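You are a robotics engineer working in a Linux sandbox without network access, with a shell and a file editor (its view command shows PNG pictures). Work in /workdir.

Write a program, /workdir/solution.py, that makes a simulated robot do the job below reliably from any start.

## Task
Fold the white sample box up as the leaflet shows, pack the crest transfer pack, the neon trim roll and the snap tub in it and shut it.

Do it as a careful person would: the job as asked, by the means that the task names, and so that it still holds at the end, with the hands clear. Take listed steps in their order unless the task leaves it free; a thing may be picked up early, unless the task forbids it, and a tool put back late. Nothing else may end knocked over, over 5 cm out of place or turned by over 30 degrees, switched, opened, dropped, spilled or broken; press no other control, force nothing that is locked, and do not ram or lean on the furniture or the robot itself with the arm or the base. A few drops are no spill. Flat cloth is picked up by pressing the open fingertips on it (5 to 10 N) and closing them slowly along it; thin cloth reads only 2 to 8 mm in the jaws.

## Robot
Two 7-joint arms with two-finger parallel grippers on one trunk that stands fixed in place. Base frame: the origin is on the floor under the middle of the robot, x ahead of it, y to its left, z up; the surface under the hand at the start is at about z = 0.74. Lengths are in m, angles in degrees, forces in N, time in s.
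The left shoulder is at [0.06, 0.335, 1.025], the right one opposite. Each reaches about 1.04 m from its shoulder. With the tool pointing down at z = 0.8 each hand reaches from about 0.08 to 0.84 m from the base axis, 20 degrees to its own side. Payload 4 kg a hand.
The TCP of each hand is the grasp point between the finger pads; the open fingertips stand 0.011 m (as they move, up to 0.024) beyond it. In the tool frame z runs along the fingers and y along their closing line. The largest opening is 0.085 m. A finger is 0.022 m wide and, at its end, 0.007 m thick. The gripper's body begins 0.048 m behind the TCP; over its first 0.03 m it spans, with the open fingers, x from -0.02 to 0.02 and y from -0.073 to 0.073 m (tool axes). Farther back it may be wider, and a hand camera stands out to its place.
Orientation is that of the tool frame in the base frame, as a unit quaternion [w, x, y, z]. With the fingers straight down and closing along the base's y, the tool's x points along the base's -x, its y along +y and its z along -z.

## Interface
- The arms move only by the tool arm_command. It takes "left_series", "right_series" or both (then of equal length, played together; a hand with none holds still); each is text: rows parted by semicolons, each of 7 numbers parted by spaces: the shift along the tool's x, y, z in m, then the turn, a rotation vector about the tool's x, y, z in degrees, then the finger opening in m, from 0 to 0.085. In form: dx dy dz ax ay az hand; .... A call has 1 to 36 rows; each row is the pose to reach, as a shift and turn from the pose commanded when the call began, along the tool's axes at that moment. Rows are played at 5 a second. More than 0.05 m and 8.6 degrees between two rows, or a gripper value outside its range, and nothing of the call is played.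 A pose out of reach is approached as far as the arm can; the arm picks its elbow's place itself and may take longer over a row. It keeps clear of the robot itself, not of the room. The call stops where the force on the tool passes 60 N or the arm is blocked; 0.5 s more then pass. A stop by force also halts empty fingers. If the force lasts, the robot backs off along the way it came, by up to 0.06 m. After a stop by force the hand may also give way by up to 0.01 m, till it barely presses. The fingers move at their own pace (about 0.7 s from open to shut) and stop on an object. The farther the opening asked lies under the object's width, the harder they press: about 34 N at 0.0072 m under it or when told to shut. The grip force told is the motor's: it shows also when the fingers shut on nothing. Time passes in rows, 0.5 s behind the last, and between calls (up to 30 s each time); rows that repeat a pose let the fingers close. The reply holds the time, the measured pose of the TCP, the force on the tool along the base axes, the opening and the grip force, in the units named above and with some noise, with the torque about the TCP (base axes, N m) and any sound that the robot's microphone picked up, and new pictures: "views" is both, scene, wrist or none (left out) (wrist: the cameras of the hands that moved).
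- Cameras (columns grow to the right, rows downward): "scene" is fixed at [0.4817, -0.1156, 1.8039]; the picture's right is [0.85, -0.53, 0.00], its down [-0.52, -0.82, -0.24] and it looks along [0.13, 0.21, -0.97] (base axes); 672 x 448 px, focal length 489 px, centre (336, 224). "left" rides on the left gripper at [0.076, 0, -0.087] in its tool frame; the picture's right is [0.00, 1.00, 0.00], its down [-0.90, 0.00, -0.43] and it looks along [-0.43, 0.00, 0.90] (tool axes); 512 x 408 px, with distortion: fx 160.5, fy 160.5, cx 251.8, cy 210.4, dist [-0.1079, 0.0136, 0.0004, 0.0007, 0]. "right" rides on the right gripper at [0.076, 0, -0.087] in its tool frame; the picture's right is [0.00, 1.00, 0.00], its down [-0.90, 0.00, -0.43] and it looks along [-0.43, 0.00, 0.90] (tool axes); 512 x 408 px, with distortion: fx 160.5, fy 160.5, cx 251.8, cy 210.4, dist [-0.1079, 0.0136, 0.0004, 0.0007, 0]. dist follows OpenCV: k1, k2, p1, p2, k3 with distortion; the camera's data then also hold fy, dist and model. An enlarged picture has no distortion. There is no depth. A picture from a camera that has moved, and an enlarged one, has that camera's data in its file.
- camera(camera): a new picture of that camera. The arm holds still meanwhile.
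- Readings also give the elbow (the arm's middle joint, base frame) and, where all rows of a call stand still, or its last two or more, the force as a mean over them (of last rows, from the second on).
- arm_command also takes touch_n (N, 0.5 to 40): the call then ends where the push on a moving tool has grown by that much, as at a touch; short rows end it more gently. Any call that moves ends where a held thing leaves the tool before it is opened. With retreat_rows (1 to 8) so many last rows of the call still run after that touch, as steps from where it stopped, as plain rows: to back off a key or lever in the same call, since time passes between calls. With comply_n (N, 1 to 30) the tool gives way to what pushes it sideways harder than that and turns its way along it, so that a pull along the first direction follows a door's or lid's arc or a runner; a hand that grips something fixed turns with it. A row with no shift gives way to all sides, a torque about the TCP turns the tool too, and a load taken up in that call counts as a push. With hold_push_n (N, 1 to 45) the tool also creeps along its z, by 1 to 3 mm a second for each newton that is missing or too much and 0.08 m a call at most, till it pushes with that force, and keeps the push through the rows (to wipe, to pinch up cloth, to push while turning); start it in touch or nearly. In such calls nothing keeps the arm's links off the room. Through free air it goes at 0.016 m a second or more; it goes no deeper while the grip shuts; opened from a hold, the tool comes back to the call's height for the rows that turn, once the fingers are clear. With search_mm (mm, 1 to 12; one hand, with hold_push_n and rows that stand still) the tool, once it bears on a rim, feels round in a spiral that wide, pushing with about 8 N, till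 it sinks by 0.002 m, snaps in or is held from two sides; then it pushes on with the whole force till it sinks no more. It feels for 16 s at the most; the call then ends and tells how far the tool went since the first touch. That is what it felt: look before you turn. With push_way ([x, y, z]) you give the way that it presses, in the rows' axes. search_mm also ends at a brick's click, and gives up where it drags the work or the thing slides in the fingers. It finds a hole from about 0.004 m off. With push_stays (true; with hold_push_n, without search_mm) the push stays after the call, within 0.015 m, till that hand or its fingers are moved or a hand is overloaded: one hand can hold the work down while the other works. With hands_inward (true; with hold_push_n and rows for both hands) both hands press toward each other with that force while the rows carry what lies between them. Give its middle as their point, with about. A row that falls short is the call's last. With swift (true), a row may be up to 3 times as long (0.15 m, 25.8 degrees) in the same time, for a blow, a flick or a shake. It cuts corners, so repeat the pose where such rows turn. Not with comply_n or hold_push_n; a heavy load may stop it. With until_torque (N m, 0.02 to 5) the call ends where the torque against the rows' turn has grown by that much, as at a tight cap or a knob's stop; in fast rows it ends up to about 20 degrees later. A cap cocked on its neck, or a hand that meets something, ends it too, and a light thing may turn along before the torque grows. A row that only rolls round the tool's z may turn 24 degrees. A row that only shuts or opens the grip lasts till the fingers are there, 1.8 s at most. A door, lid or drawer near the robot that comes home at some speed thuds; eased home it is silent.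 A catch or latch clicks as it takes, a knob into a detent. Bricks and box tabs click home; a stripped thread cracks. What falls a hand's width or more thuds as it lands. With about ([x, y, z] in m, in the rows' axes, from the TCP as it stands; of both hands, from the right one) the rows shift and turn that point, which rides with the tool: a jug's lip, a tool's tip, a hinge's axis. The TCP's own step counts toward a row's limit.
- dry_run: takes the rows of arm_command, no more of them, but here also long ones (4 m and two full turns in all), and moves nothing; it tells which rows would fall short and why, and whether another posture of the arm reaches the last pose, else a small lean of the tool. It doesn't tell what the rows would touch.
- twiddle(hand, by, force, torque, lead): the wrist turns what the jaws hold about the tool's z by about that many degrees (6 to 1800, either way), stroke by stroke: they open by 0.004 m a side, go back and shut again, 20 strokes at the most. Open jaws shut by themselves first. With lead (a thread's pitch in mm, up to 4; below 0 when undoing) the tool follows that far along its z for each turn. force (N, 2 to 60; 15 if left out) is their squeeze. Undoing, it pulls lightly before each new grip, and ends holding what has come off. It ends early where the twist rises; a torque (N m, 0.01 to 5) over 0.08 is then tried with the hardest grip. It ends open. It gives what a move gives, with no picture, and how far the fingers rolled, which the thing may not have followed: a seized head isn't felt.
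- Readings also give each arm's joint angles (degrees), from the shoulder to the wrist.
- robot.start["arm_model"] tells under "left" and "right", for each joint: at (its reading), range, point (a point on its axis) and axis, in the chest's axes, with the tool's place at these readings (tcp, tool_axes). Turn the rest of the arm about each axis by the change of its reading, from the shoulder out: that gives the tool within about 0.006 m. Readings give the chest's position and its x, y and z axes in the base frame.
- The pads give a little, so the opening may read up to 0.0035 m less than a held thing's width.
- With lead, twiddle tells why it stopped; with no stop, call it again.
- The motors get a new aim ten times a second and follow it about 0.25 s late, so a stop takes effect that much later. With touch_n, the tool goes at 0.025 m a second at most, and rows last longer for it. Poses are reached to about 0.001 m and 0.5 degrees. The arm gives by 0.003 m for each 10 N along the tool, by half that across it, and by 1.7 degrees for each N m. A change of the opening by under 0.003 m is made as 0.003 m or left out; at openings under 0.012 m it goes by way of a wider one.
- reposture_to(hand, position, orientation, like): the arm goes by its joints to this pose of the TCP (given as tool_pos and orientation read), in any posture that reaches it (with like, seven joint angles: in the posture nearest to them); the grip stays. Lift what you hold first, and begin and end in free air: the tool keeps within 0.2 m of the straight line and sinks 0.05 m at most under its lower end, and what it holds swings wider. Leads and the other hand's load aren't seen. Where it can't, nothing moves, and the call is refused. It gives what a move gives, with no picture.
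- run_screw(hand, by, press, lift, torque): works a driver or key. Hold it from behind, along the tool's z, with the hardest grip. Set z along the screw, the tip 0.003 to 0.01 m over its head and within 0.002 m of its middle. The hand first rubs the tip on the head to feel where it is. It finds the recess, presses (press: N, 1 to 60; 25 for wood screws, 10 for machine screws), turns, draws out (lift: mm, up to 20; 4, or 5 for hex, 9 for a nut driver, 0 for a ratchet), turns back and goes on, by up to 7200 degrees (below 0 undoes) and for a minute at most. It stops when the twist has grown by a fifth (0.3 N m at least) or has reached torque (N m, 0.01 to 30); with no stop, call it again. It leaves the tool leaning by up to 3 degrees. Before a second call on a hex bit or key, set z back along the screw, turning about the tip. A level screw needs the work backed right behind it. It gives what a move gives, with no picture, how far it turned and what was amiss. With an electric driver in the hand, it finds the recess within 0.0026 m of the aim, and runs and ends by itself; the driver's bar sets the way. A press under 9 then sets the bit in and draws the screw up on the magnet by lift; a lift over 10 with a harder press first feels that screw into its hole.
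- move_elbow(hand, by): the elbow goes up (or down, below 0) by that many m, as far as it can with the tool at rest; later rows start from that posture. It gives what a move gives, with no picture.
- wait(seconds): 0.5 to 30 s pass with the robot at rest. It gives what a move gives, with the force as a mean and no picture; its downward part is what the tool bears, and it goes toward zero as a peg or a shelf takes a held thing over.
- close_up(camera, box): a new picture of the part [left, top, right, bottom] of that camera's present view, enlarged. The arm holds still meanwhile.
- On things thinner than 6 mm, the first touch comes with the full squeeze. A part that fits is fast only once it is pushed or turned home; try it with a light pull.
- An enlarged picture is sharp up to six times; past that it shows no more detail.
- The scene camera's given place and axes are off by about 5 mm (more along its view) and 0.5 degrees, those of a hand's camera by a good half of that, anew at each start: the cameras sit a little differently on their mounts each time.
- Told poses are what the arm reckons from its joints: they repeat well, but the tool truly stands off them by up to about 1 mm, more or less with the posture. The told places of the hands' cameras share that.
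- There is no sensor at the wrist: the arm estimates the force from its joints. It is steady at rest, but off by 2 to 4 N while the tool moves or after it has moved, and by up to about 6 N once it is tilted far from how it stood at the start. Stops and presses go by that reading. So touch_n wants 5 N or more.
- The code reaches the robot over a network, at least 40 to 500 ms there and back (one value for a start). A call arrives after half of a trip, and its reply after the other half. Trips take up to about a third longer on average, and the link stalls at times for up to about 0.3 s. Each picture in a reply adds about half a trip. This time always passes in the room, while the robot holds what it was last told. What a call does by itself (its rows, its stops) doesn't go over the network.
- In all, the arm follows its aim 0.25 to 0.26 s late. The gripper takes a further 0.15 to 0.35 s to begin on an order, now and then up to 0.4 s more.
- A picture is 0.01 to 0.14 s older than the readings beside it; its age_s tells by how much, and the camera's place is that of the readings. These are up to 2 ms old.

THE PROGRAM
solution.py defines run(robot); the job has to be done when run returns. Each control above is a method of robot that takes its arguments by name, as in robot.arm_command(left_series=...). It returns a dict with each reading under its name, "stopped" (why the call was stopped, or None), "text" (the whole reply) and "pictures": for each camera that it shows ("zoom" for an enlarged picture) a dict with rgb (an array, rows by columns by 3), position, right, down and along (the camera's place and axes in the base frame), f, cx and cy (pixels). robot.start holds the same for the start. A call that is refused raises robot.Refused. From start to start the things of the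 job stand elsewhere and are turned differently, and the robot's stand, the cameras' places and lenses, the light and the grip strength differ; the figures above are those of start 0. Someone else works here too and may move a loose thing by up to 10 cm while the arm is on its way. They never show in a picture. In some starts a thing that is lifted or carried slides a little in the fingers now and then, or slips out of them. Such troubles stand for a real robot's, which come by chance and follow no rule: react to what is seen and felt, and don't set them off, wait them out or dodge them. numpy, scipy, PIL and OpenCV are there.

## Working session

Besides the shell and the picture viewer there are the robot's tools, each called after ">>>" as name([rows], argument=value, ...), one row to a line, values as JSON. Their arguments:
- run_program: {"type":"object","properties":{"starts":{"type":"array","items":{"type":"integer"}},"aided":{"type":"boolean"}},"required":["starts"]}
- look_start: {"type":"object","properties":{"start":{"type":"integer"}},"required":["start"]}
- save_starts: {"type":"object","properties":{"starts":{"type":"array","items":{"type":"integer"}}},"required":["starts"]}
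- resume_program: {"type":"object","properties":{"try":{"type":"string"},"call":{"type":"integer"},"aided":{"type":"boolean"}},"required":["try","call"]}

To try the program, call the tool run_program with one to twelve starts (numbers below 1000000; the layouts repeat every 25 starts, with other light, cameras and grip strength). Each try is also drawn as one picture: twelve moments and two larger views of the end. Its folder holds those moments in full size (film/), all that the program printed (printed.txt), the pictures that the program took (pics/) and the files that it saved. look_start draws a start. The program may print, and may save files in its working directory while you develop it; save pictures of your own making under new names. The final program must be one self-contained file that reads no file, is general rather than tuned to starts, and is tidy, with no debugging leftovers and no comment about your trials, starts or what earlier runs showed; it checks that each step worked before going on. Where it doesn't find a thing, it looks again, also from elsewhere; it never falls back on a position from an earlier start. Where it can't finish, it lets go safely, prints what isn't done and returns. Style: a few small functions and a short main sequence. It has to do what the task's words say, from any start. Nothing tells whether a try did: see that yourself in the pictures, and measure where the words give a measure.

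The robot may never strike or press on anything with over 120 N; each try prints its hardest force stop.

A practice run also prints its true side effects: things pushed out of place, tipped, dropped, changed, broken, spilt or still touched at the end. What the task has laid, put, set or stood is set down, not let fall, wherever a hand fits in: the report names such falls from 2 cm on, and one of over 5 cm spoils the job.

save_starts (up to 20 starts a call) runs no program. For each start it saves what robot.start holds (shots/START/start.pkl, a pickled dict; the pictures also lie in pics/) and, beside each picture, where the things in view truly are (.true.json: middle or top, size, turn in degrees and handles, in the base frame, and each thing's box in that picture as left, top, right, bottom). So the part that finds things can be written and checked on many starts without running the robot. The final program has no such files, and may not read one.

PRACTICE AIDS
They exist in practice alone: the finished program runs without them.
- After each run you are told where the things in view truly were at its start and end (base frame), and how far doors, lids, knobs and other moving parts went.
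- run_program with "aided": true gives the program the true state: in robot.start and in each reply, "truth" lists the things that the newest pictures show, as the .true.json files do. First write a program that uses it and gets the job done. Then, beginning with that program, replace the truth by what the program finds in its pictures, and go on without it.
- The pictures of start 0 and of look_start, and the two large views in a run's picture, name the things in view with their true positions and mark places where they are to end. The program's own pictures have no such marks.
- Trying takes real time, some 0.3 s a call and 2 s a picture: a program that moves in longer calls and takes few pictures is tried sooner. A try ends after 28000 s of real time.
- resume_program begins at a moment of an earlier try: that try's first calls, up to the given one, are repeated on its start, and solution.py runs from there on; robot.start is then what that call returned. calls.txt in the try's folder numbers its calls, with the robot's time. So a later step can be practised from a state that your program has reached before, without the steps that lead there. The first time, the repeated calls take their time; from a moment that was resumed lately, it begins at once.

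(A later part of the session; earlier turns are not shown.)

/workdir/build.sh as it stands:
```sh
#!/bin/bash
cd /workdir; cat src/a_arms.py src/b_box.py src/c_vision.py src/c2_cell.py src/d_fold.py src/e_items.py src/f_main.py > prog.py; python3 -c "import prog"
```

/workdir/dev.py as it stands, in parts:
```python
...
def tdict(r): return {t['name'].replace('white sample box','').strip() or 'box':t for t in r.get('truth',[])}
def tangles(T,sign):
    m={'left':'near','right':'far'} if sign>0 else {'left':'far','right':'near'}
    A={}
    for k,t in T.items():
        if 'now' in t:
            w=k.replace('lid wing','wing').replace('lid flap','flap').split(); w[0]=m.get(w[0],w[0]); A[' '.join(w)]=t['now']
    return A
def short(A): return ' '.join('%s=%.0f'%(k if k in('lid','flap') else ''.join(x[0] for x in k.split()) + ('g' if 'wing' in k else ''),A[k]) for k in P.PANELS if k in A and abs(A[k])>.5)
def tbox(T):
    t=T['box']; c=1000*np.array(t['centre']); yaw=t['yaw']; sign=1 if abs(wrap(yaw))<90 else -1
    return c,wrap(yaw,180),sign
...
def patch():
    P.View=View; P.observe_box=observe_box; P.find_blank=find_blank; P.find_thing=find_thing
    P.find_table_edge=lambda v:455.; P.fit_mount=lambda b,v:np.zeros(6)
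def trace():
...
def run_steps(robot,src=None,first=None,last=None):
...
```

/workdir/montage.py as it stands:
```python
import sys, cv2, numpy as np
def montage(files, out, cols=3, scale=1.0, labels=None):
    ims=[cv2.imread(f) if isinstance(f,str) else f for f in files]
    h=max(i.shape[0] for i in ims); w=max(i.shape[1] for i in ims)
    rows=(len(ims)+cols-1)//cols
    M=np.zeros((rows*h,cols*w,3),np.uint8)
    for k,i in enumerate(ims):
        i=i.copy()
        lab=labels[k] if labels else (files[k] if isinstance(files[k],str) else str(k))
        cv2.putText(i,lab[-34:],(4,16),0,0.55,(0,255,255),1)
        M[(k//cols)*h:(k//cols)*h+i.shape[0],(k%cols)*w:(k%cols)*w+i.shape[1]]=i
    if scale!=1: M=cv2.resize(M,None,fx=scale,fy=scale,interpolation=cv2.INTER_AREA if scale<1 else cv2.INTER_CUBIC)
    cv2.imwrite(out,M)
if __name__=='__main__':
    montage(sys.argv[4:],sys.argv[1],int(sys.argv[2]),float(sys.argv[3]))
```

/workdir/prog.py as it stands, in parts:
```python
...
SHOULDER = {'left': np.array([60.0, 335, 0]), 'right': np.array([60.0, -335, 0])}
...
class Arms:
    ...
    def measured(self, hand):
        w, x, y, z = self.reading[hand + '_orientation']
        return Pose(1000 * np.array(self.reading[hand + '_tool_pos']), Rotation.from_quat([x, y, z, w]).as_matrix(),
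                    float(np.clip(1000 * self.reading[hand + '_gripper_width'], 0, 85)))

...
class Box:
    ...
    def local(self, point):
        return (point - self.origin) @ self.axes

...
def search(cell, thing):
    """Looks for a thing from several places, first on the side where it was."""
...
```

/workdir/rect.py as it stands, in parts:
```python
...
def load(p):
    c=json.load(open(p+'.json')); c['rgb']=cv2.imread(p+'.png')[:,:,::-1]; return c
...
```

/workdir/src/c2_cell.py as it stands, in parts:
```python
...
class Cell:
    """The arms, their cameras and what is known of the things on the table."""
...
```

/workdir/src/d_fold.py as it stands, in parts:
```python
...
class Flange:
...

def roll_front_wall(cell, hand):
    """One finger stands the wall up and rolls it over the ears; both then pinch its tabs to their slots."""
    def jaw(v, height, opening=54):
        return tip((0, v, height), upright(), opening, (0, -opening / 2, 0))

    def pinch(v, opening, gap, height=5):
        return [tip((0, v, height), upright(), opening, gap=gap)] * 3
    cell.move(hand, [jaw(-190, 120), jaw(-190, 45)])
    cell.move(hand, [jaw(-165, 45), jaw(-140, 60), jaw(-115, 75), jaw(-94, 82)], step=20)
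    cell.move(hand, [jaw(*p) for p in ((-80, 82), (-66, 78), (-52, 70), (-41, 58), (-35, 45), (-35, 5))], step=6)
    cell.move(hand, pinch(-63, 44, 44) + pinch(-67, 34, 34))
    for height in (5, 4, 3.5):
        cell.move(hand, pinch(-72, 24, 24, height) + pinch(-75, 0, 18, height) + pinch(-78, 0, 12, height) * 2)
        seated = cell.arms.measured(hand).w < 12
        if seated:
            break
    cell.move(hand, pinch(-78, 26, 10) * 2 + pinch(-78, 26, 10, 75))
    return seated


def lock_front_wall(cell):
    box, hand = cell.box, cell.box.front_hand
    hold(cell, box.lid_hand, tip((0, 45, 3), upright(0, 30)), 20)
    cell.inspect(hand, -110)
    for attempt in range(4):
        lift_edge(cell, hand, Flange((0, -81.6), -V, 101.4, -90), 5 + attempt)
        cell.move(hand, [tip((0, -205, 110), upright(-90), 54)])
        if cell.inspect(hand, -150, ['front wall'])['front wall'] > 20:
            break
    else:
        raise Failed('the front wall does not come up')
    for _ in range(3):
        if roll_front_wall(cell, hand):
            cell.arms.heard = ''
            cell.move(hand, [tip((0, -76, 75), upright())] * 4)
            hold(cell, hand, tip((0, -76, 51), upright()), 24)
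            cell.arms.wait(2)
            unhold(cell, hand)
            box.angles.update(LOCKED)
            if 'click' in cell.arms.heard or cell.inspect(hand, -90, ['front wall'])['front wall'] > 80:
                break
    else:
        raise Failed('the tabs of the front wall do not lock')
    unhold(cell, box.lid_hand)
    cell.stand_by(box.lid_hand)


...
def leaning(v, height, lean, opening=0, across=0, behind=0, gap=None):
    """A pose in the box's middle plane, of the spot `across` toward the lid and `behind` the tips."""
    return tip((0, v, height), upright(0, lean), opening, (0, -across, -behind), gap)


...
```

```bash
cd /workdir; cut -c1-200 runs/029_start0/trace.txt | sed -n '25,200p'
```

```text
t=107.7 ['follow'] l e[1.1 0.2 8.3] F[-4.7  2.4 13.1] w0.0 | r e[ 1.8 -0.5  7.8] F[-1.9 -2.3 14.2] w0.0  
t=111.1 ['follow'] l e[5.8 0.6 8.2] F[ 4.   1.3 11.5] w0.0 | r e[5.  2.2 8.1] F[ 3.8  3.7 11.2] w0.0  
t=113.1 ['follow']   
t=115.2 ['inspect']   
t=119.3 ['follow']   
t=121.1 ['follow'] l e[ 1.2 -0.2  8.1] F[-3.5  1.4 15.5] w0.0 | r e[1.7 0.  7.8] F[-3.8 -0.9 15.9] w0.0  
t=123.2 ['follow'] l e[5.9 0.2 8.2] F[ 5.1  1.2 11.5] w0.0 | r e[-0.5  0.5  8. ] F[-5.7 -1.  17.5] w0.0  
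t=125.0 ['follow']   
t=127.3 ['inspect']   
t=131.3 ['stand_by']   
t=134.0 ['hold']   
t=135.3 ['hold'] l e[ 4.8 -3.7 19.6] F[-2.2  1.6 32.7] w0.0  
t=138.0 ['inspect'] l e[ 4.8 -3.7 19.6] F[-2.1  1.2 32.9] w0.0  
t=142.5 ['lift_edge'] l e[ 4.8 -3.7 19.6] F[-2.1  1.4 32.8] w0.0 | r e[ 0.9 -0.4  4.3] F[-1.3 -0.1  7.6] w40.4  
t=144.4 ['lift_edge'] l e[ 4.8 -3.7 19.6] F[-2.2  1.5 33. ] w0.0 | r e[ 5.  -1.1  5.4] F[5.6 1.5 6.4] w40.0  
t=152.2 ['lift_edge'] l e[ 3.5 -4.1 19.7] F[-2.8  0.5 32.2] w0.0  
t=157.0 ['crease'] l e[ 3.5 -4.1 19.7] F[-2.7  0.5 32.1] w0.0 | r e[ 4.6 -0.   9.7] F[ 4.2  0.3 11.7] w40.4  
t=167.8 ['crease'] l e[ 3.5 -4.1 19.7] F[-2.9  0.3 32. ] w0.0  
t=170.3 ['inspect'] l e[ 3.6 -4.1 19.7] F[-3.   0.3 32.2] w0.0  
t=174.4 ['lift_edge'] l e[ 3.6 -4.1 19.7] F[-3.1  0.2 32.1] w0.0  
t=176.4 ['lift_edge'] l e[ 3.6 -4.1 19.7] F[-2.7  0.2 31.8] w0.0 | r e[-4.1 -0.4 -1.2] F[-7.6 -0.1  2.7] w39.6  
t=184.0 ['lift_edge'] l e[ 5.7 -3.9 19.6] F[-0.9 -0.8 30.9] w0.0  
t=188.8 ['crease'] l e[ 5.8 -3.9 19.6] F[ 0.  -1.  30.2] w0.0 | r e[-1.5  1.   7.8] F[-5.7 -0.8 14.5] w41.2  
t=200.2 ['crease'] l e[ 5.9 -3.9 19.6] F[-0.4 -0.8 30.7] w0.0  
t=202.2 ['inspect'] l e[ 5.9 -3.9 19.6] F[-0.3 -0.9 30.4] w0.0  
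t=209.1 ['sweep_ear'] l e[ 5.8 -3.9 19.6] F[-0.3 -0.8 30.5] w0.0  
t=219.2 ['sweep_ear'] l e[ 5.8 -3.9 19.6] F[-0.2 -0.9 30.5] w0.0  
t=221.2 ['inspect'] l e[ 5.8 -3.9 19.6] F[-0.3 -0.7 30.4] w0.0  
t=227.8 ['sweep_ear'] l e[ 8.3 -2.  19.7] F[ 1.3  1.9 30.6] w0.0  
t=238.0 ['sweep_ear'] l e[ 8.1 -2.1 19.7] F[ 1.2  1.8 30.4] w0.0  
t=239.8 ['inspect'] l e[ 8.1 -2.1 19.7] F[ 1.   2.  30.6] w0.0  
t=243.0 ['unhold']   
t=245.0 ['fold_ears']   
t=247.6 ['hold']   
t=248.9 ['hold'] r e[ 6.   2.2 15.6] F[ 0.4 -1.2 28.5] w0.0  
t=250.7 ['inspect'] r e[ 6.   2.2 15.6] F[ 1.2 -1.7 29. ] w0.0  
t=258.3 ['sweep_ear'] r e[ 6.   2.2 15.6] F[ 1.1 -1.7 29. ] w0.0  
t=268.6 ['sweep_ear'] r e[ 6.1  2.3 15.6] F[ 1.2 -1.4 29.2] w0.0  
t=271.3 ['inspect'] r e[ 6.1  2.3 15.6] F[ 1.3 -1.4 29.1] w0.0  
t=277.9 ['sweep_ear'] r e[ 6.1  2.3 15.6] F[ 1.4 -1.2 29. ] w0.0  
t=288.1 ['sweep_ear'] r e[ 6.1  2.3 15.6] F[ 1.4 -1.5 29.3] w0.0  
t=289.9 ['inspect'] r e[ 6.1  2.3 15.6] F[ 1.3 -1.2 29.1] w0.0  
t=292.9 ['unhold']   
t=295.6 ['stand_by']   
t=298.0 ['hold']   
t=299.4 ['hold'] l e[ 5.7 -4.3 19.6] F[-3.5 -0.1 32.9] w0.0  
t=301.6 ['inspect'] l e[ 5.7 -4.3 19.6] F[-2.8  0.7 33.9] w0.0  
t=307.1 ['lift_edge'] l e[ 5.7 -4.3 19.6] F[-2.8  0.6 33.6] w0.0 | r e[ 1.2 -0.1  4.2] F[-0.6 -0.5 10.1] w40.4  
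t=309.1 ['lift_edge'] l e[ 5.7 -4.3 19.6] F[-2.9  0.6 33.6] w0.0 | r e[ 3.3 -5.   5.3] F[ 2.  -8.  11.1] w40.4  
t=317.3 ['lift_edge'] l e[ 5.8 -4.2 19.6] F[-2.8  0.9 33.6] w0.0 | r e[ 2.3 -3.6  0.3] F[ 0.3 -3.7  2.1] w40.0  
t=322.1 ['lift_edge'] l e[ 5.8 -4.2 19.6] F[-3.1  1.  34. ] w0.0  
t=323.5 ['lock_front_wall'] l e[ 5.8 -4.2 19.6] F[-2.8  1.  33.9] w0.0  
t=325.4 ['inspect'] l e[ 5.9 -4.2 19.6] F[-3.   0.9 33.8] w0.0  
t=330.6 ['roll_front_wall'] l e[ 5.9 -4.2 19.6] F[-3.1  1.2 34.3] w0.0  
t=333.1 ['roll_front_wall'] l e[ 5.9 -4.2 19.6] F[-2.9  0.9 33.7] w0.0  
t=338.5 ['roll_front_wall'] l e[ 5.9 -4.2 19.6] F[-2.8  1.1 34. ] w0.0 | r e[2.1 0.7 4.6] F[ 1.4 -1.2  9.9] w60.1  
t=340.9 ['roll_front_wall'] l e[ 5.9 -4.2 19.6] F[-2.6  0.6 33.4] w0.0 | r e[ 2.  -0.5  3. ] F[ 1.8 -0.6  7.8] w48.0  
t=344.3 ['roll_front_wall'] l e[ 5.9 -4.3 19.6] F[-2.6  0.8 33.8] w0.0 | r e[1.5 4.8 2.5] F[2.1 5.2 4. ] w41.2  
t=347.7 ['roll_front_wall'] l e[ 6.  -4.4 19.6] F[-2.5  0.5 33.7] w0.0 | r e[1.6 4.6 3.5] F[2.  5.  5.9] w40.8  
t=351.1 ['roll_front_wall'] l e[ 6.  -4.4 19.6] F[-2.5  0.6 33.7] w0.0 | r e[1.6 4.3 4. ] F[1.2 4.6 6.9] w40.0  
t=354.2 ['roll_front_wall'] l e[ 5.9 -4.  21. ] F[-1.2  0.8  4.1] w0.0 stopped in row 9 (right hand): the held thing left the tool; the commanded pose is now the measured one 
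t=355.8 ['roll_front_wall'] l e[ 5.9 -4.4 19.7] F[-3.   0.6 34.7] w0.0  
t=358.0 ['roll_front_wall'] l e[ 5.9 -4.4 19.7] F[-2.9  0.6 35.1] w0.0  
t=360.6 ['roll_front_wall'] l e[ 6.  -4.4 19.7] F[-2.7  0.5 34.8] w0.0  
t=366.0 ['roll_front_wall'] l e[ 6.  -4.4 19.7] F[-2.7  0.6 34.8] w0.0  
t=368.4 ['roll_front_wall'] l e[ 6.1 -4.6 19.7] F[-2.8  0.3 34.8] w0.0  
t=371.8 ['roll_front_wall'] l e[ 5.6 -7.  19.7] F[-3.9 -3.5 34.2] w0.0 | r e[-1.6  7.5 -3.3] F[ 3.4 12.2 -7.3] w38.4  
t=375.2 ['roll_front_wall'] l e[ 5.6 -7.4 19.7] F[-3.8 -4.1 34. ] w0.0 | r e[-1.4  7.1 -2.4] F[ 2.9 10.5 -5.2] w38.0  
t=378.6 ['roll_front_wall'] l e[ 5.7 -7.8 19.5] F[-3.6 -4.6 33.9] w0.0 | r e[-1.4  6.7 -2. ] F[ 2.5 10.1 -0.5] w38.0  
t=382.1 ['roll_front_wall'] l e[  6.5 -10.4  27.6] F[-4.6 -5.5 45.8] w0.0 | r e[ -4.2   8.  -12. ] F[  3.1  13.8 -20.3] w45.2  
t=384.4 ['roll_front_wall'] l e[ 5.7 -7.  19.6] F[-2.  -3.6 33.9] w0.0  
t=387.1 ['roll_front_wall'] l e[ 5.8 -6.9 19.6] F[-2.1 -3.1 34. ] w0.0  
t=392.5 ['roll_front_wall'] l e[ 5.8 -6.9 19.6] F[-1.8 -3.4 33.6] w0.0 | r e[0.4 0.8 6.5] F[ 0.5 -0.4  9.8] w55.3  
t=394.6 ['roll_front_wall'] l e[ 5.8 -6.9 19.6] F[-2.  -3.3 33.9] w0.0 | r e[0.8 2.3 3.2] F[1.  1.  5.6] w34.5  
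t=398.1 ['roll_front_wall'] l e[ 5.8 -6.9 19.6] F[-2.2 -3.1 34. ] w0.0  
t=401.7 ['roll_front_wall'] l e[ 5.8 -6.8 19.6] F[-2.2 -3.2 33.9] w0.0  
t=403.5 ['lock_front_wall'] l e[ 5.8 -6.8 19.6] F[-2.2 -3.1 33.8] w0.0  
t=405.5 ['hold'] l e[ 5.8 -6.8 19.6] F[-2.2 -3.3 33.7] w0.0  
t=407.0 ['hold'] l e[ 5.8 -6.8 19.6] F[-2.2 -3.2 33.8] w0.0  
t=411.6 ['unhold'] l e[ 5.9 -6.8 19.6] F[-2.1 -3.2 33.9] w0.0  
t=413.2 ['inspect'] l e[ 5.9 -6.7 19.6] F[-2.2 -3.2 33.8] w0.0  
```

View /workdir/runs/029_start0/film.png

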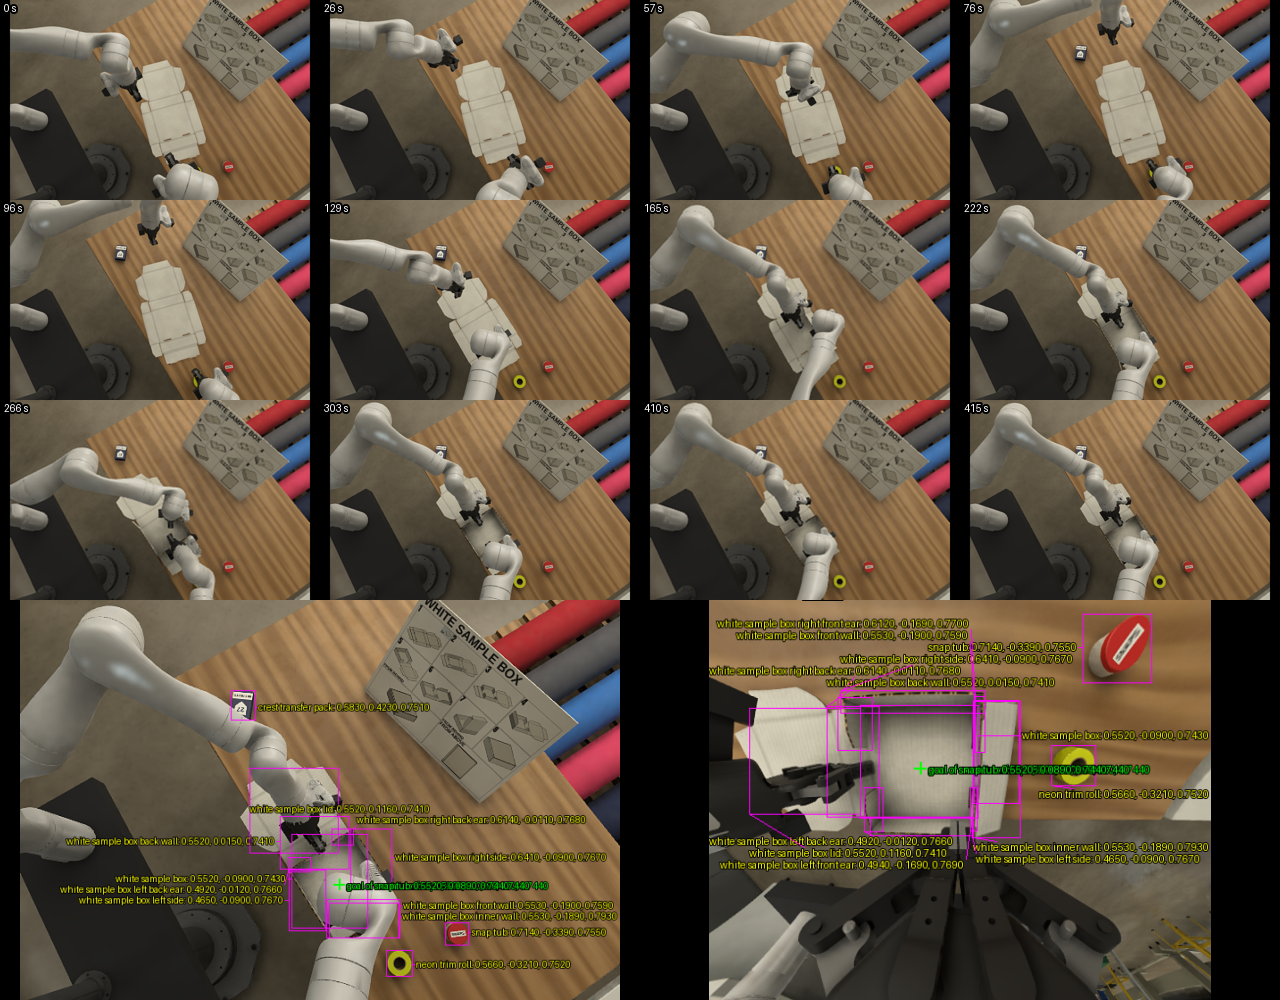

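```bash
cd /workdir; cat > callno.py <<'E'
import sys,glob,re
run,step=sys.argv[1:3]
d=glob.glob(f'/workdir/runs/{run}*')[0]
t=float(re.search(r'== %s t=([\d.]+)'%step,open(d+'/printed.txt').read()).group(1))
L=open(d+'/calls.txt').read().split('\n')
print(d,t)
for l in L:
    m=re.findall(r'[\d.]+',l)
    if len(m)>1 and abs(float(m[1])-t)<4: print(l[:100])
E
head -5 runs/029_start0/calls.txt | cut -c1-150; python3 callno.py 029 lock_front_wall
python3 - <<'E'
p='/workdir/src/d_fold.py'; s=open(p).read()
a=s.index("    def jaw(v, height"); b=s.index("    for height in (5, 4, 3.5)")
s=s[:a]+'''    def jaw(v, height, lean=0):
        return leaning(v, height, lean, 42, across=21)

    def pinch(v, opening, gap, height=5):
        return [leaning(v, height, 0, opening, gap=gap)] * 3
    cell.move(hand, [jaw(-195, 120), jaw(-195, 40)])
    cell.move(hand, [jaw(-160, 42), jaw(-140, 60), jaw(-115, 75), jaw(-94, 82)], step=20)
    cell.move(hand, [jaw(*p) for p in ROLL], step=6)
    cell.move(hand, pinch(-67, 34, 34))
'''+s[b:]
s=s.replace("def roll_front_wall","""ROLL = [(-80, 82, -5), (-66, 77, -12), (-55, 68, -20), (-46, 58, -20), (-45, 47, -20), (-46, 62, -20), (-45, 40, -15),
        (-45, 25, -5), (-45, 5, 0)]


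def roll_front_wall""")
open(p,'w').write(s)
E
./build.sh
cat >> dev.py <<'E'
def peek(tag=''):
    c=S['cell']; T=tdict(c.arms.robot.camera(camera='scene'))
    for h in S.get('peek',()): T.update(tdict(c.arms.robot.camera(camera=h)))
    o=['%s e%s F%s w%.1f'%(h[0],c.arms.measured(h).p-c.arms.aim[h].p,np.array(c.arms.reading[h+'_contact_force']),c.arms.measured(h).w) for h in S.get('show',SHOULDER)]
    print('     ',tag,short(tangles(T,c.box.sign)),tbox(T)[:2] if 'box' in T else '',*o)
def stepwise(*callers):
    """play the paths of these functions pose by pose and print the truth"""
    move=Cell.move
    def slow(s,hand,path,**o):
        if traceback.extract_stack()[-2].name not in callers: return move(s,hand,path,**o)
        i=0
        while i<len(path):
            j=i+1
            while j<len(path) and path[j] is path[i]: j+=1
            move(s,hand,path[i:j],**o); S['show']=[hand]; peek(path[i].p[1:]); i=j
    Cell.move=slow
E
cat > solution.py <<'E'
import sys; sys.path.insert(0,'/workdir')
import dev
def run(robot):
    dev.patch(); dev.trace(); dev.stepwise('roll_front_wall'); dev.run_steps(robot,'029','lock_front_wall','lock_front_wall')
E
```

```text
1 9.0 s reposture_to
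2 18.3 s reposture_to
3 20.7 s arm_command
4 21.2 s camera
5 21.9 s camera
/workdir/runs/029_start0 295.6
119 292.9 s arm_command
120 295.6 s arm_command
121 298.0 s arm_command
122 299.4 s arm_command
```

>>> resume_program(try="runs/029_start0", call=120, aided=true)

```text
start 0: the program ran to its end; ended at 396 s after 62 calls; force stops 0; side effects: none; picture: runs/030_start0/film.png
truly, at the start (base frame, m): white sample box middle [0.612, -0.028, 0.741], turned -17.0 degrees; crest transfer pack middle [0.583, 0.423, 0.751], turned 141.0 degrees; white sample box inside top [0.613, -0.026, 0.743], turned -17.0 degrees; neon trim roll middle [0.572, -0.278, 0.752], turned 64.0 degrees; snap tub middle [0.714, -0.339, 0.755], turned -26.0 degrees; white sample box left back ear middle [0.537, 0.105, 0.741], turned to 0.0 degrees (shut 90.0, open 0.0); white sample box left lid wing middle [0.576, 0.202, 0.741], turned to 0.0 degrees (shut 90.0, open 0.0); white sample box back wall middle [0.643, 0.074, 0.741], turned to -0.0 degrees (shut 90.0, open 0.0); white sample box lid middle [0.671, 0.17, 0.741], turned to 0.0 degrees (shut 90.0, open 0.0); white sample box left side middle [0.506, 0.004, 0.741], turned to 0.0 degrees (shut 90.0, open 0.0); white sample box inner wall middle [0.566, -0.181, 0.741], turned to 0.0 degrees (shut 90.0, open 0.0); white sample box wall top middle [0.574, -0.155, 0.741], turned to -0.0 degrees (shut 90.0, open 0.0); white sample box front wall middle [0.582, -0.129, 0.741], turned to -0.0 degrees (shut 90.0, open 0.0); white sample box left front ear middle [0.475, -0.099, 0.741], turned to -0.0 degrees (shut 90.0, open 0.0); white sample box lid flap middle [0.699, 0.262, 0.741], turned to 0.0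 degrees (shut 90.0, open 0.0); white sample box right lid wing middle [0.769, 0.144, 0.741], turned to 0.0 degrees (shut 90.0, open 0.0)
truly, at the end (base frame, m): white sample box middle [0.555, -0.052, 0.741], turned 1.0 degrees; crest transfer pack middle [0.583, 0.423, 0.751], turned 141.0 degrees; white sample box inside top [0.555, -0.05, 0.743], turned 1.0 degrees; neon trim roll middle [0.566, -0.321, 0.752], turned 64.0 degrees; snap tub middle [0.714, -0.339, 0.755], turned -26.0 degrees; white sample box wall top middle [0.556, -0.131, 0.789], turned to 93.9 degrees (shut 90.0, open 0.0); white sample box front wall middle [0.556, -0.134, 0.766], turned to 89.4 degrees (shut 90.0, open 0.0); white sample box inner wall middle [0.556, -0.127, 0.765], turned to 85.2 degrees (shut 90.0, open 0.0); white sample box right front ear middle [0.613, -0.13, 0.766], turned to 89.6 degrees (shut 90.0, open 0.0); white sample box left front ear middle [0.499, -0.131, 0.766], turned to 89.6 degrees (shut 90.0, open 0.0); white sample box right side middle [0.641, -0.051, 0.766], turned to 89.7 degrees (shut 90.0, open 0.0); white sample box left side middle [0.468, -0.053, 0.766], turned to 89.8 degrees (shut 90.0, open 0.0); white sample box lid flap middle [0.55, 0.25, 0.742], turned to 0.0 degrees (shut 90.0, open 0.0); white sample box right back ear middle [0.613, 0.027, 0.766], turned to 89.4 degrees (shut 90.0, open 0.0); white sample box left back ear middle [0.494, 0.025, 0.766], turned to 89.9 degrees (shut 90.0, open 0.0); white sample box lid middle [0.552, 0.154, 0.741], turned to -0.0 degrees (shut 90.0, open 0.0)
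truly, parts that move: white sample box left back ear turns from 90 (shut) to 0 (open) degrees: 0 at the start, -35.2 to 152.2 on the way, 89.9 at the end; white sample box left lid wing turns from 90 (shut) to 0 (open) degrees: 0 at the start, 0 to 0 on the way, 0 at the end; white sample box back wall turns from 90 (shut) to 0 (open) degrees: -0 at the start, -0 to -0 on the way, 0 at the end; white sample box lid turns from 90 (shut) to 0 (open) degrees: 0 at the start, -0.1 to 0 on the way, -0 at the end; white sample box left side turns from 90 (shut) to 0 (open) degrees: 0 at the start, -1.1 to 148.4 on the way, 89.8 at the end; white sample box inner wall turns from 90 (shut) to 0 (open) degrees: 0 at the start, 0 to 108.5 on the way, 85.2 at the end; white sample box wall top turns from 90 (shut) to 0 (open) degrees: -0 at the start, -0 to 98.4 on the way, 93.9 at the end; white sample box front wall turns from 90 (shut) to 0 (open) degrees: -0 at the start, -0 to 90.9 on the way, 89.4 at the end
.7] fw=80 wt=18 iw=5 fs=81 ffe=90 fbe=89 ns=86 nfe=93 nbe=90 (array([555., -52., 741.]), 1.0) r e[ 0.2 -0.7 -1. ] F[ 1.4 -1.6 -0.1] w41.6
      [-102.9  102.8] fw=88 wt=18 iw=5 fs=81 ffe=90 fbe=89 ns=86 nfe=93 nbe=90 (array([555., -52., 741.]), 1.0) r e[ 1.  -1.1 -0.7] F[ 0.7 -2.  -0.5] w41.6
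      [-91.3  94.8] fw=91 wt=25 iw=9 fs=81 ffe=93 fbe=89 ns=86 nfe=95 nbe=90 (array([555., -52., 741.]), 1.0) r e[ 1.3 -1.   0.3] F[ 1.9 -3.6  2.3] w42.0
      [-82.5  82.1] fw=91 wt=41 iw=12 fs=81 ffe=96 fbe=89 ns=86 nfe=99 nbe=90 (array([555., -52., 741.]), 1.0) r e[1.3 0.1 1.7] F[ 2.5 -1.2  5.1] w42.8
      [-73.5  72.1] fw=91 wt=58 iw=14 fs=83 ffe=98 fbe=89 ns=86 nfe=100 nbe=90 (array([555., -52., 741.]), 1.0) r e[1.4 0.5 2. ] F[ 2.  -2.3  4.6] w43.2
      [-72.5  61.1] fw=91 wt=79 iw=13 fs=88 ffe=99 fbe=89 ns=88 nfe=99 nbe=90 (array([555., -52., 741.]), 1.0) r e[1.3 1.  2. ] F[ 0.7 -0.9  6.5] w43.6
      [-73.5  76.1] fw=91 wt=66 iw=6 fs=88 ffe=94 fbe=89 ns=88 nfe=95 nbe=90 (array([555., -52., 741.]), 1.0) r e[ 0.6 -0.6 -0.3] F[ 1.6 -1.9  1.5] w42.4
      [-71.2  56.5] fw=91 wt=92 iw=13 fs=90 ffe=94 fbe=89 ns=90 nfe=94 nbe=90 (array([555., -52., 741.]), 1.0) r e[0.9 0.2 1.3] F[ 0.1 -1.3  5.2] w42.4
      [-67.9  45.8] fw=91 wt=98 iw=28 fs=91 ffe=93 fbe=89 ns=91 nfe=93 nbe=90 (array([555., -52., 741.]), 1.0) r e[1.9 0.7 2.1] F[1.3 1.  5.3] w42.8
      [-66.   27.7] fw=90 wt=98 iw=41 fs=91 ffe=92 fbe=89 ns=91 nfe=92 nbe=90 (array([555., -52., 741.]), 1.0) r e[ 0.5  1.1 -0.2] F[-0.5  1.9  1. ] w42.4
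      [-67.   28.6] fw=88 wt=97 iw=50 fs=90 ffe=90 fbe=89 ns=91 nfe=90 nbe=90 (array([555., -52., 741.]), 1.0) r e[ 0.5 -0.4 -2.1] F[0.6 1.5 0.7] w33.5
      [-72.   29.4] fw=89 wt=96 iw=63 fs=90 ffe=90 fbe=89 ns=91 nfe=90 nbe=90 (array([555., -52., 741.]), 1.0) r e[ 0.5  1.2 -2.6] F[ 0.5  4.2 -0.7] w26.4
      [-75.   29.7] fw=90 wt=72 iw=108 fs=88 ffe=90 fbe=89 ns=89 nfe=90 nbe=90 (array([555., -53., 741.]), 1.0) r e[ 0.7 -4.  -1.4] F[-0.8 -3.8 -1.4] w9.2
      [-78.   29.7] fw=90 wt=72 iw=108 fs=88 ffe=90 fbe=89 ns=89 nfe=90 nbe=90 (array([555., -52., 741.]), 1.0) r e[ 0.7 -1.  -1.4] F[ 0.1 -2.3 -1.4] w9.2
      [-78.   29.7] fw=90 wt=76 iw=103 fs=89 ffe=90 fbe=89 ns=89 nfe=90 nbe=90 (array([555., -52., 741.]), 1.0) r e[ 0.6 -0.1 -1.1] F[ 1.1  0.8 -0.8] w26.4
      [-78.   99.7] fw=90 wt=77 iw=102 fs=89 ffe=90 fbe=89 ns=89 nfe=90 nbe=90 (array([555., -53., 741.]), 1.0) r e[ 0.6 -0.1 -0.6] F[ 0.7  0.5 -0.2] w26.4
   t=385.2 ['hold']  ['heard: click, click']
DONE t=395
```

```bash
cd /workdir; sed -i 's/hold(cell, hand, tip((0, -76, 51), upright()), 24)/hold(cell, hand, tip((0, -76, 51), upright()), 21)/' src/d_fold.py; ./build.sh
cat > solution.py <<'E'
import sys; sys.path.insert(0,'/workdir')
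import dev
def run(robot):
    dev.patch(); dev.trace(); dev.stepwise('tuck_flap'); dev.run_steps(robot,'029','lock_front_wall')
E
```

```text
(no output)
```

>>> resume_program(try="runs/029_start0", call=120, aided=true)

```text
start 0: the program ran to its end; ended at 414 s after 40 calls; force stops 0; side effects: sample box is still touched; picture: runs/031_start0/film.png
truly, at the start (base frame, m): white sample box middle [0.612, -0.028, 0.741], turned -17.0 degrees; crest transfer pack middle [0.583, 0.423, 0.751], turned 141.0 degrees; white sample box inside top [0.613, -0.026, 0.743], turned -17.0 degrees; neon trim roll middle [0.572, -0.278, 0.752], turned 64.0 degrees; snap tub middle [0.714, -0.339, 0.755], turned -26.0 degrees; white sample box left back ear middle [0.537, 0.105, 0.741], turned to 0.0 degrees (shut 90.0, open 0.0); white sample box left lid wing middle [0.576, 0.202, 0.741], turned to 0.0 degrees (shut 90.0, open 0.0); white sample box back wall middle [0.643, 0.074, 0.741], turned to -0.0 degrees (shut 90.0, open 0.0); white sample box lid middle [0.671, 0.17, 0.741], turned to 0.0 degrees (shut 90.0, open 0.0); white sample box left side middle [0.506, 0.004, 0.741], turned to 0.0 degrees (shut 90.0, open 0.0); white sample box inner wall middle [0.566, -0.181, 0.741], turned to 0.0 degrees (shut 90.0, open 0.0); white sample box wall top middle [0.574, -0.155, 0.741], turned to -0.0 degrees (shut 90.0, open 0.0); white sample box front wall middle [0.582, -0.129, 0.741], turned to -0.0 degrees (shut 90.0, open 0.0); white sample box left front ear middle [0.475, -0.099, 0.741], turned to -0.0 degrees (shut 90.0, open 0.0); white sample box lid flap middle [0.699, 0.262, 0.741], turned to 0.0 degrees (shut 90.0, open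 0.0); white sample box right lid wing middle [0.769, 0.144, 0.741], turned to 0.0 degrees (shut 90.0, open 0.0)
truly, at the end (base frame, m): white sample box middle [0.556, -0.055, 0.741], turned 1.0 degrees; crest transfer pack middle [0.583, 0.423, 0.751], turned 141.0 degrees; white sample box inside top [0.556, -0.053, 0.743], turned 1.0 degrees; neon trim roll middle [0.566, -0.321, 0.752], turned 64.0 degrees; snap tub middle [0.714, -0.339, 0.755], turned -26.0 degrees; white sample box inner wall middle [0.557, -0.142, 0.793], turned to 58.7 degrees (shut 90.0, open 0.0); white sample box back wall middle [0.554, 0.051, 0.742], turned to 0.1 degrees (shut 90.0, open 0.0); white sample box left back ear middle [0.494, 0.022, 0.766], turned to 89.9 degrees (shut 90.0, open 0.0); white sample box right back ear middle [0.616, 0.025, 0.768], turned to 89.4 degrees (shut 90.0, open 0.0); white sample box wall top middle [0.557, -0.166, 0.782], turned to 52.0 degrees (shut 90.0, open 0.0); white sample box front wall middle [0.557, -0.152, 0.76], turned to 51.1 degrees (shut 90.0, open 0.0); white sample box left front ear middle [0.499, -0.134, 0.766], turned to 89.3 degrees (shut 90.0, open 0.0); white sample box right front ear middle [0.616, -0.133, 0.768], turned to 88.3 degrees (shut 90.0, open 0.0); white sample box left side middle [0.468, -0.056, 0.766], turned to 88.1 degrees (shut 90.0, open 0.0); white sample box right side middle [0.644, -0.053, 0.766], turned to 85.0 degrees (shut 90.0, open 0.0); white sample box lid middle [0.552, 0.151, 0.742], turned to -0.1 degrees (shut 90.0, open 0.0)
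truly, parts that move: white sample box left back ear turns from 90 (shut) to 0 (open) degrees: 0 at the start, 0 to 90 on the way, 89.9 at the end; white sample box left lid wing turns from 90 (shut) to 0 (open) degrees: 0 at the start, 0 to 0 on the way, 0 at the end; white sample box back wall turns from 90 (shut) to 0 (open) degrees: -0 at the start, -0 to 0.1 on the way, 0.1 at the end; white sample box lid turns from 90 (shut) to 0 (open) degrees: 0 at the start, -0.1 to 0 on the way, -0.1 at the end; white sample box left side turns from 90 (shut) to 0 (open) degrees: 0 at the start, 0 to 92 on the way, 88.1 at the end; white sample box inner wall turns from 90 (shut) to 0 (open) degrees: 0 at the start, 0 to 108.9 on the way, 58.7 at the end; white sample box wall top turns from 90 (shut) to 0 (open) degrees: -0 at the start, -0 to 98.2 on the way, 52 at the end; white sample box front wall turns from 90 (shut) to 0 (open) degrees: -0 at the start, -0 to 90.5 on the way, 51.1 at the end
== lock_front_wall t=295.6
   seen t=302 [] [555. -52.] 1.0 wt=1 fs=81 ffe=90 fbe=89 ns=86 nfe=93 nbe=90
   seen t=325 ['front wall'] [555. -52.] 1.0 fw=27 wt=12 iw=1 fs=81 ffe=90 fbe=89 ns=86 nfe=93 nbe=90
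   t=355.2 ['roll_front_wall'] stopped in row 8 (right hand): the held thing left the tool; the comma 
   t=383.8 ['roll_front_wall'] stopped in row 10 (right hand): the held thing left the tool; the comm 
   t=412.5 ['roll_front_wall'] stopped in row 9 (right hand): the held thing left the tool; the comma 
Traceback (most recent call last):
  File "/workdir/dev.py", line 67, in run_steps
    f(cell)
    ~^^^^^^
  File "/workdir/prog.py", line 439, in lock_front_wall
    raise Failed('the tabs of the front wall do not lock')
prog.Failed: the tabs of the front wall do not lock
```

```bash
cd /workdir; cut -c1-200 runs/031_start0/trace.txt | sed -n '8,60p' | sed 's/l e.*w0.0//'; grep -n "pinch" -A0 runs/019_start13/printed.txt | head; cut -c1-200 runs/019_start13/printed.txt | head -24
```

```text
t=323.6 ['lock_front_wall']   
t=325.4 ['inspect']   
t=330.8 ['roll_front_wall']   
t=333.4 ['roll_front_wall']   
t=340.3 ['roll_front_wall']  | r e[1.7 1.6 3.1] F[1.7 2.  6.3] w45.6  
t=341.9 ['roll_front_wall']  | r e[1.6 2.  2.3] F[2.  1.7 5.5] w44.5  
t=345.3 ['roll_front_wall']  | r e[1.5 9.4 8.4] F[ 0.4  9.2 13.6] w37.2  
t=348.7 ['roll_front_wall']  | r e[1.5 9.2 9.6] F[-0.2  9.1 17.2] w36.8  
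t=352.1 ['roll_front_wall']  | r e[ 1.5  9.1 10.2] F[-0.7  9.2 16.3] w36.4  
t=355.2 ['roll_front_wall']  | r e[  0.7   0.1 -10.8] F[1.  0.2 0.3] w26.8 stopped in row 8 (right hand): the held thing left the tool; the commanded pose is 
t=357.0 ['roll_front_wall']   
t=359.2 ['roll_front_wall']   
t=361.8 ['roll_front_wall']   
t=368.8 ['roll_front_wall']  | r e[1.1 1.  4.7] F[2.1 0.1 5. ] w48.0  
t=370.5 ['roll_front_wall']  | r e[ 0.9 -0.   4.2] F[ 2.2 -1.5  4.8] w44.5  
t=373.9 ['roll_front_wall']  | r e[0.9 4.3 5.4] F[3.1 2.7 7. ] w42.4  
t=377.3 ['roll_front_wall']  | r e[1.  2.8 5.1] F[3.7 1.7 7.9] w41.2  
t=380.7 ['roll_front_wall']  | r e[1.  3.1 5.8] F[2.  2.6 8.9] w40.0  
t=383.8 ['roll_front_wall']  stopped in row 10 (right hand): the held thing left the tool; the commanded pose is now the measured one 
t=385.2 ['roll_front_wall']   
t=387.4 ['roll_front_wall']   
t=390.0 ['roll_front_wall']   
t=397.0 ['roll_front_wall']  | r e[-0.3 17.3 13.6] F[-2.9 18.2 19.5] w56.8  
t=398.6 ['roll_front_wall']  | r e[-0.3 17.9 13.1] F[-1.1 19.8 18.7] w55.6  
t=402.6 ['roll_front_wall']  | r e[-0.2 20.9 18.8] F[-4.3 20.2 27.4] w41.2  
t=406.0 ['roll_front_wall']  | r e[ 0.2 16.8 17.7] F[-3.7 16.4 26.5] w27.9  
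t=409.4 ['roll_front_wall']  | r e[ 0.1 17.3 17.4] F[-2.8 16.6 25.4] w27.9  
t=412.5 ['roll_front_wall']  stopped in row 9 (right hand): the held thing left the tool; the commanded pose is now the measured one 
t=414.1 ['roll_front_wall']   
   >  fw=88.8 iw=49.6 lbe=89.7 lfe=90.1 ls=89.7 rbe=90.0 rfe=90.2 rs=89.8 wt=94.7 [([0.562, -0.065, 0.741], 0.0, 0)]
low t=225.2 l e[5.2, -3.1, 21.7] 1.8° F[-1.0, 2.8, 3.9] w0.0 r e[0.0, 0.0, 0.0] 0.0° F[0.0, 0.4, -0.2] w34.7 STOP stopped in row 3 (right hand): the held thing left the tool; the commanded pose is now
   >  fw=88.8 iw=50.0 lbe=89.7 lfe=89.7 ls=90.0 rbe=90.0 rfe=89.8 rs=90.0 wt=96.6 [([0.563, -0.065, 0.741], 0.0, 0)]
grip 2.4
w24 t=226.9 l e[5.7, -3.8, 21.8] 1.9° F[-0.2, 1.8, 4.7] w0.0 r e[0.6, -0.8, 0.1] 0.3° F[0.9, 0.7, -0.2] w26.1
   >  bw=0.3 fw=88.7 iw=62.9 lbe=89.7 lfe=89.5 ls=90.0 rbe=90.0 rfe=89.5 rs=90.0 wt=96.3 [([0.563, -0.067, 0.742], 0.0, 0)]
grip 12.9
w0 t=228.9 l e[6.2, -2.5, 22.1] 1.8° F[0.6, 2.8, 4.9] w0.0 r e[0.9, -3.3, 0.4] 0.2° F[0.1, -1.3, 0.6] w9.2
   >  fw=89.9 iw=107.6 lbe=89.6 lfe=89.6 ls=88.5 rbe=89.9 rfe=89.6 rs=88.5 wt=72.6 [([0.563, -0.064, 0.741], 0.0, 0)]
grip 18.1
push t=230.6 l e[6.1, -3.6, 21.6] 1.8° F[0.9, 1.0, 4.6] w0.0 r e[0.3, 0.9, 0.5] 0.3° F[-0.3, 4.1, -0.2] w9.2
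   >  fw=89.9 iw=107.5 lbe=89.6 lfe=89.6 ls=88.5 rbe=89.9 rfe=89.6 rs=88.5 wt=72.7 [([0.563, -0.065, 0.741], 0.0, 0)]
grip 22.4
push t=232.3 l e[5.7, -4.8, 21.7] 2.0° F[1.5, -0.4, 3.9] w0.0 r e[0.2, 1.9, 0.3] 0.2° F[-2.2, 5.9, -0.4] w9.2
   >  fw=89.9 iw=107.4 lbe=89.6 lfe=89.6 ls=88.5 rbe=89.9 rfe=89.6 rs=88.5 wt=72.8 [([0.563, -0.068, 0.741], 0.0, 0)]
grip 22.5
lift t=233.9 l e[6.1, -3.7, 22.0] 1.9° F[1.2, 1.5, 5.4] w0.0 r e[0.6, -0.5, -0.5] 0.4° F[-0.4, -0.6, -3.6] w9.2
   >  bw=0.8 fw=89.8 iw=107.5 lbe=89.6 lfe=89.6 ls=88.5 rbe=89.9 rfe=89.6 rs=88.5 wt=72.7 [([0.563, -0.067, 0.743], 0.0, 1)]
grip 22.7
lift t=235.6 l e[5.9, -3.6, 22.4] 1.9° F[0.9, 1.6, 5.8] w0.0 r e[0.3, -0.2, -1.4] 0.7° F[0.3, 1.3, -4.4] w9.6
   >  bw=1.6 fw=89.8 iw=107.7 lbe=89.6 lfe=89.6 ls=88.5 rbe=89.9 rfe=89.6 rs=88.5 wt=72.5 [([0.563, -0.067, 0.744], 0.0, 2)]
grip 22.3
down t=237.3 l e[6.3, -3.2, 21.5] 1.8° F[1.4, 2.0, 4.7] w0.0 r e[0.8, -0.4, 0.2] 0.3° F[0.5, -2.2, 1.8] w9.2
   >  fw=89.9 iw=106.8 lbe=89.6 lfe=89.6 ls=88.5 rbe=89.9 rfe=89.6 rs=88.5 wt=73.5 [([0.563, -0.066, 0.741], 0.0, 0)]
```

```bash
cd /workdir; grep -n " 34[0-9]\.[0-9] s\| 333\." runs/031_start0/calls.txt
cat > solution.py <<'E'
import sys; sys.path.insert(0,'/workdir')
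import dev,pickle
from dev import *
def run(robot):
    c=pickle.load(open('/workdir/runs/031_start0/state_lock_front_wall.pkl','rb')); c.arms.robot=robot; c.arms.reading=robot.start
    S['cell']=c; S['peek']=('right','left')
    peek('now')
    robot.close_up(camera='right',box=[150,80,400,280])
    robot.close_up(camera='left',box=[250,100,512,320])
    print(c.box.local(c.arms.measured('right').p))
E
```

```text
135:135 333.4 s arm_command
136:136 340.3 s arm_command
137:137 341.9 s arm_command
138:138 345.3 s arm_command
139:139 348.7 s arm_command
```

>>> resume_program(try="runs/031_start0", call=138, aided=true)

```text
start 0: the program ran to its end; ended at 349 s after 5 calls; force stops 0; side effects: sample box is still touched; sample box front is still touched; sample box inner is still touched; picture: runs/032_start0/film.png
truly, at the start (base frame, m): white sample box middle [0.612, -0.028, 0.741], turned -17.0 degrees; crest transfer pack middle [0.583, 0.423, 0.751], turned 141.0 degrees; white sample box inside top [0.613, -0.026, 0.743], turned -17.0 degrees; neon trim roll middle [0.572, -0.278, 0.752], turned 64.0 degrees; snap tub middle [0.714, -0.339, 0.755], turned -26.0 degrees; white sample box left back ear middle [0.537, 0.105, 0.741], turned to 0.0 degrees (shut 90.0, open 0.0); white sample box left lid wing middle [0.576, 0.202, 0.741], turned to 0.0 degrees (shut 90.0, open 0.0); white sample box back wall middle [0.643, 0.074, 0.741], turned to -0.0 degrees (shut 90.0, open 0.0); white sample box lid middle [0.671, 0.17, 0.741], turned to 0.0 degrees (shut 90.0, open 0.0); white sample box left side middle [0.506, 0.004, 0.741], turned to 0.0 degrees (shut 90.0, open 0.0); white sample box inner wall middle [0.566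, -0.181, 0.741], turned to 0.0 degrees (shut 90.0, open 0.0); white sample box wall top middle [0.574, -0.155, 0.741], turned to -0.0 degrees (shut 90.0, open 0.0); white sample box front wall middle [0.582, -0.129, 0.741], turned to -0.0 degrees (shut 90.0, open 0.0); white sample box left front ear middle [0.475, -0.099, 0.741], turned to -0.0 degrees (shut 90.0, open 0.0); white sample box lid flap middle [0.699, 0.262, 0.741], turned to 0.0 degrees (shut 90.0, open 0.0); white sample box right lid wing middle [0.769, 0.144, 0.741], turned to 0.0 degrees (shut 90.0, open 0.0)
truly, at the end (base frame, m): white sample box middle [0.555, -0.052, 0.741], turned 1.0 degrees; crest transfer pack middle [0.583, 0.423, 0.751], turned 141.0 degrees; white sample box inside top [0.555, -0.051, 0.743], turned 1.0 degrees; neon trim roll middle [0.566, -0.321, 0.752], turned 64.0 degrees; snap tub middle [0.714, -0.339, 0.755], turned -26.0 degrees; white sample box inner wall middle [0.556, -0.119, 0.767], turned to 63.1 degrees (shut 90.0, open 0.0); white sample box wall top middle [0.556, -0.131, 0.789], turned to 96.2 degrees (shut 90.0, open 0.0); white sample box front wall middle [0.556, -0.134, 0.766], turned to 88.7 degrees (shut 90.0, open 0.0); white sample box back wall middle [0.553, 0.053, 0.741], turned to 0.0 degrees (shut 90.0, open 0.0); white sample box right front ear middle [0.613, -0.13, 0.765], turned to 89.6 degrees (shut 90.0, open 0.0); white sample box right back ear middle [0.613, 0.027, 0.765], turned to 89.4 degrees (shut 90.0, open 0.0); white sample box left back ear middle [0.494, 0.025, 0.765], turned to 90.0 degrees (shut 90.0, open 0.0); white sample box right side middle [0.641, -0.051, 0.766], turned to 90.5 degrees (shut 90.0, open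 0.0); white sample box left side middle [0.469, -0.054, 0.766], turned to 90.6 degrees (shut 90.0, open 0.0); white sample box lid middle [0.552, 0.154, 0.741], turned to -0.0 degrees (shut 90.0, open 0.0); white sample box right lid wing middle [0.652, 0.159, 0.742], turned to 0.1 degrees (shut 90.0, open 0.0)
truly, parts that move: white sample box left back ear turns from 90 (shut) to 0 (open) degrees: 0 at the start, 0 to 90 on the way, 90 at the end; white sample box left lid wing turns from 90 (shut) to 0 (open) degrees: 0 at the start, 0 to 0 on the way, 0 at the end; white sample box back wall turns from 90 (shut) to 0 (open) degrees: -0 at the start, -0 to -0 on the way, 0 at the end; white sample box lid turns from 90 (shut) to 0 (open) degrees: 0 at the start, 0 to 0 on the way, -0 at the end; white sample box left side turns from 90 (shut) to 0 (open) degrees: 0 at the start, 0 to 90.6 on the way, 90.6 at the end; white sample box inner wall turns from 90 (shut) to 0 (open) degrees: 0 at the start, 0 to 63.1 on the way, 63.1 at the end; white sample box wall top turns from 90 (shut) to 0 (open) degrees: -0 at the start, -0 to 98.2 on the way, 96.2 at the end; white sample box front wall turns from 90 (shut) to 0 (open) degrees: -0 at the start, -0 to 90.5 on the way, 88.7 at the end
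      now fw=89 wt=97 iw=62 fs=90 ffe=90 fbe=89 ns=91 nfe=90 nbe=90 (array([555., -52., 741.]), 1.0) l e[  31.   -33.1 -130.8] F[-2.4  0.2 33.4] w0.0 r e[  -1.5  191.3 -136.3] F[ 0.4  9.2 13.6] w37.2
[  1.8 -68.7  38.2]
```

```bash
cd /workdir; ls runs/032_start0/pics; python3 montage.py view/m0.png 2 1 runs/032_start0/pics/*zoom*.png
```

```text
176_scene.json
176_scene.png
177_right.json
177_right.png
178_left.json
178_left.png
179_zoom.json
179_zoom.png
180_zoom.json
180_zoom.png
```

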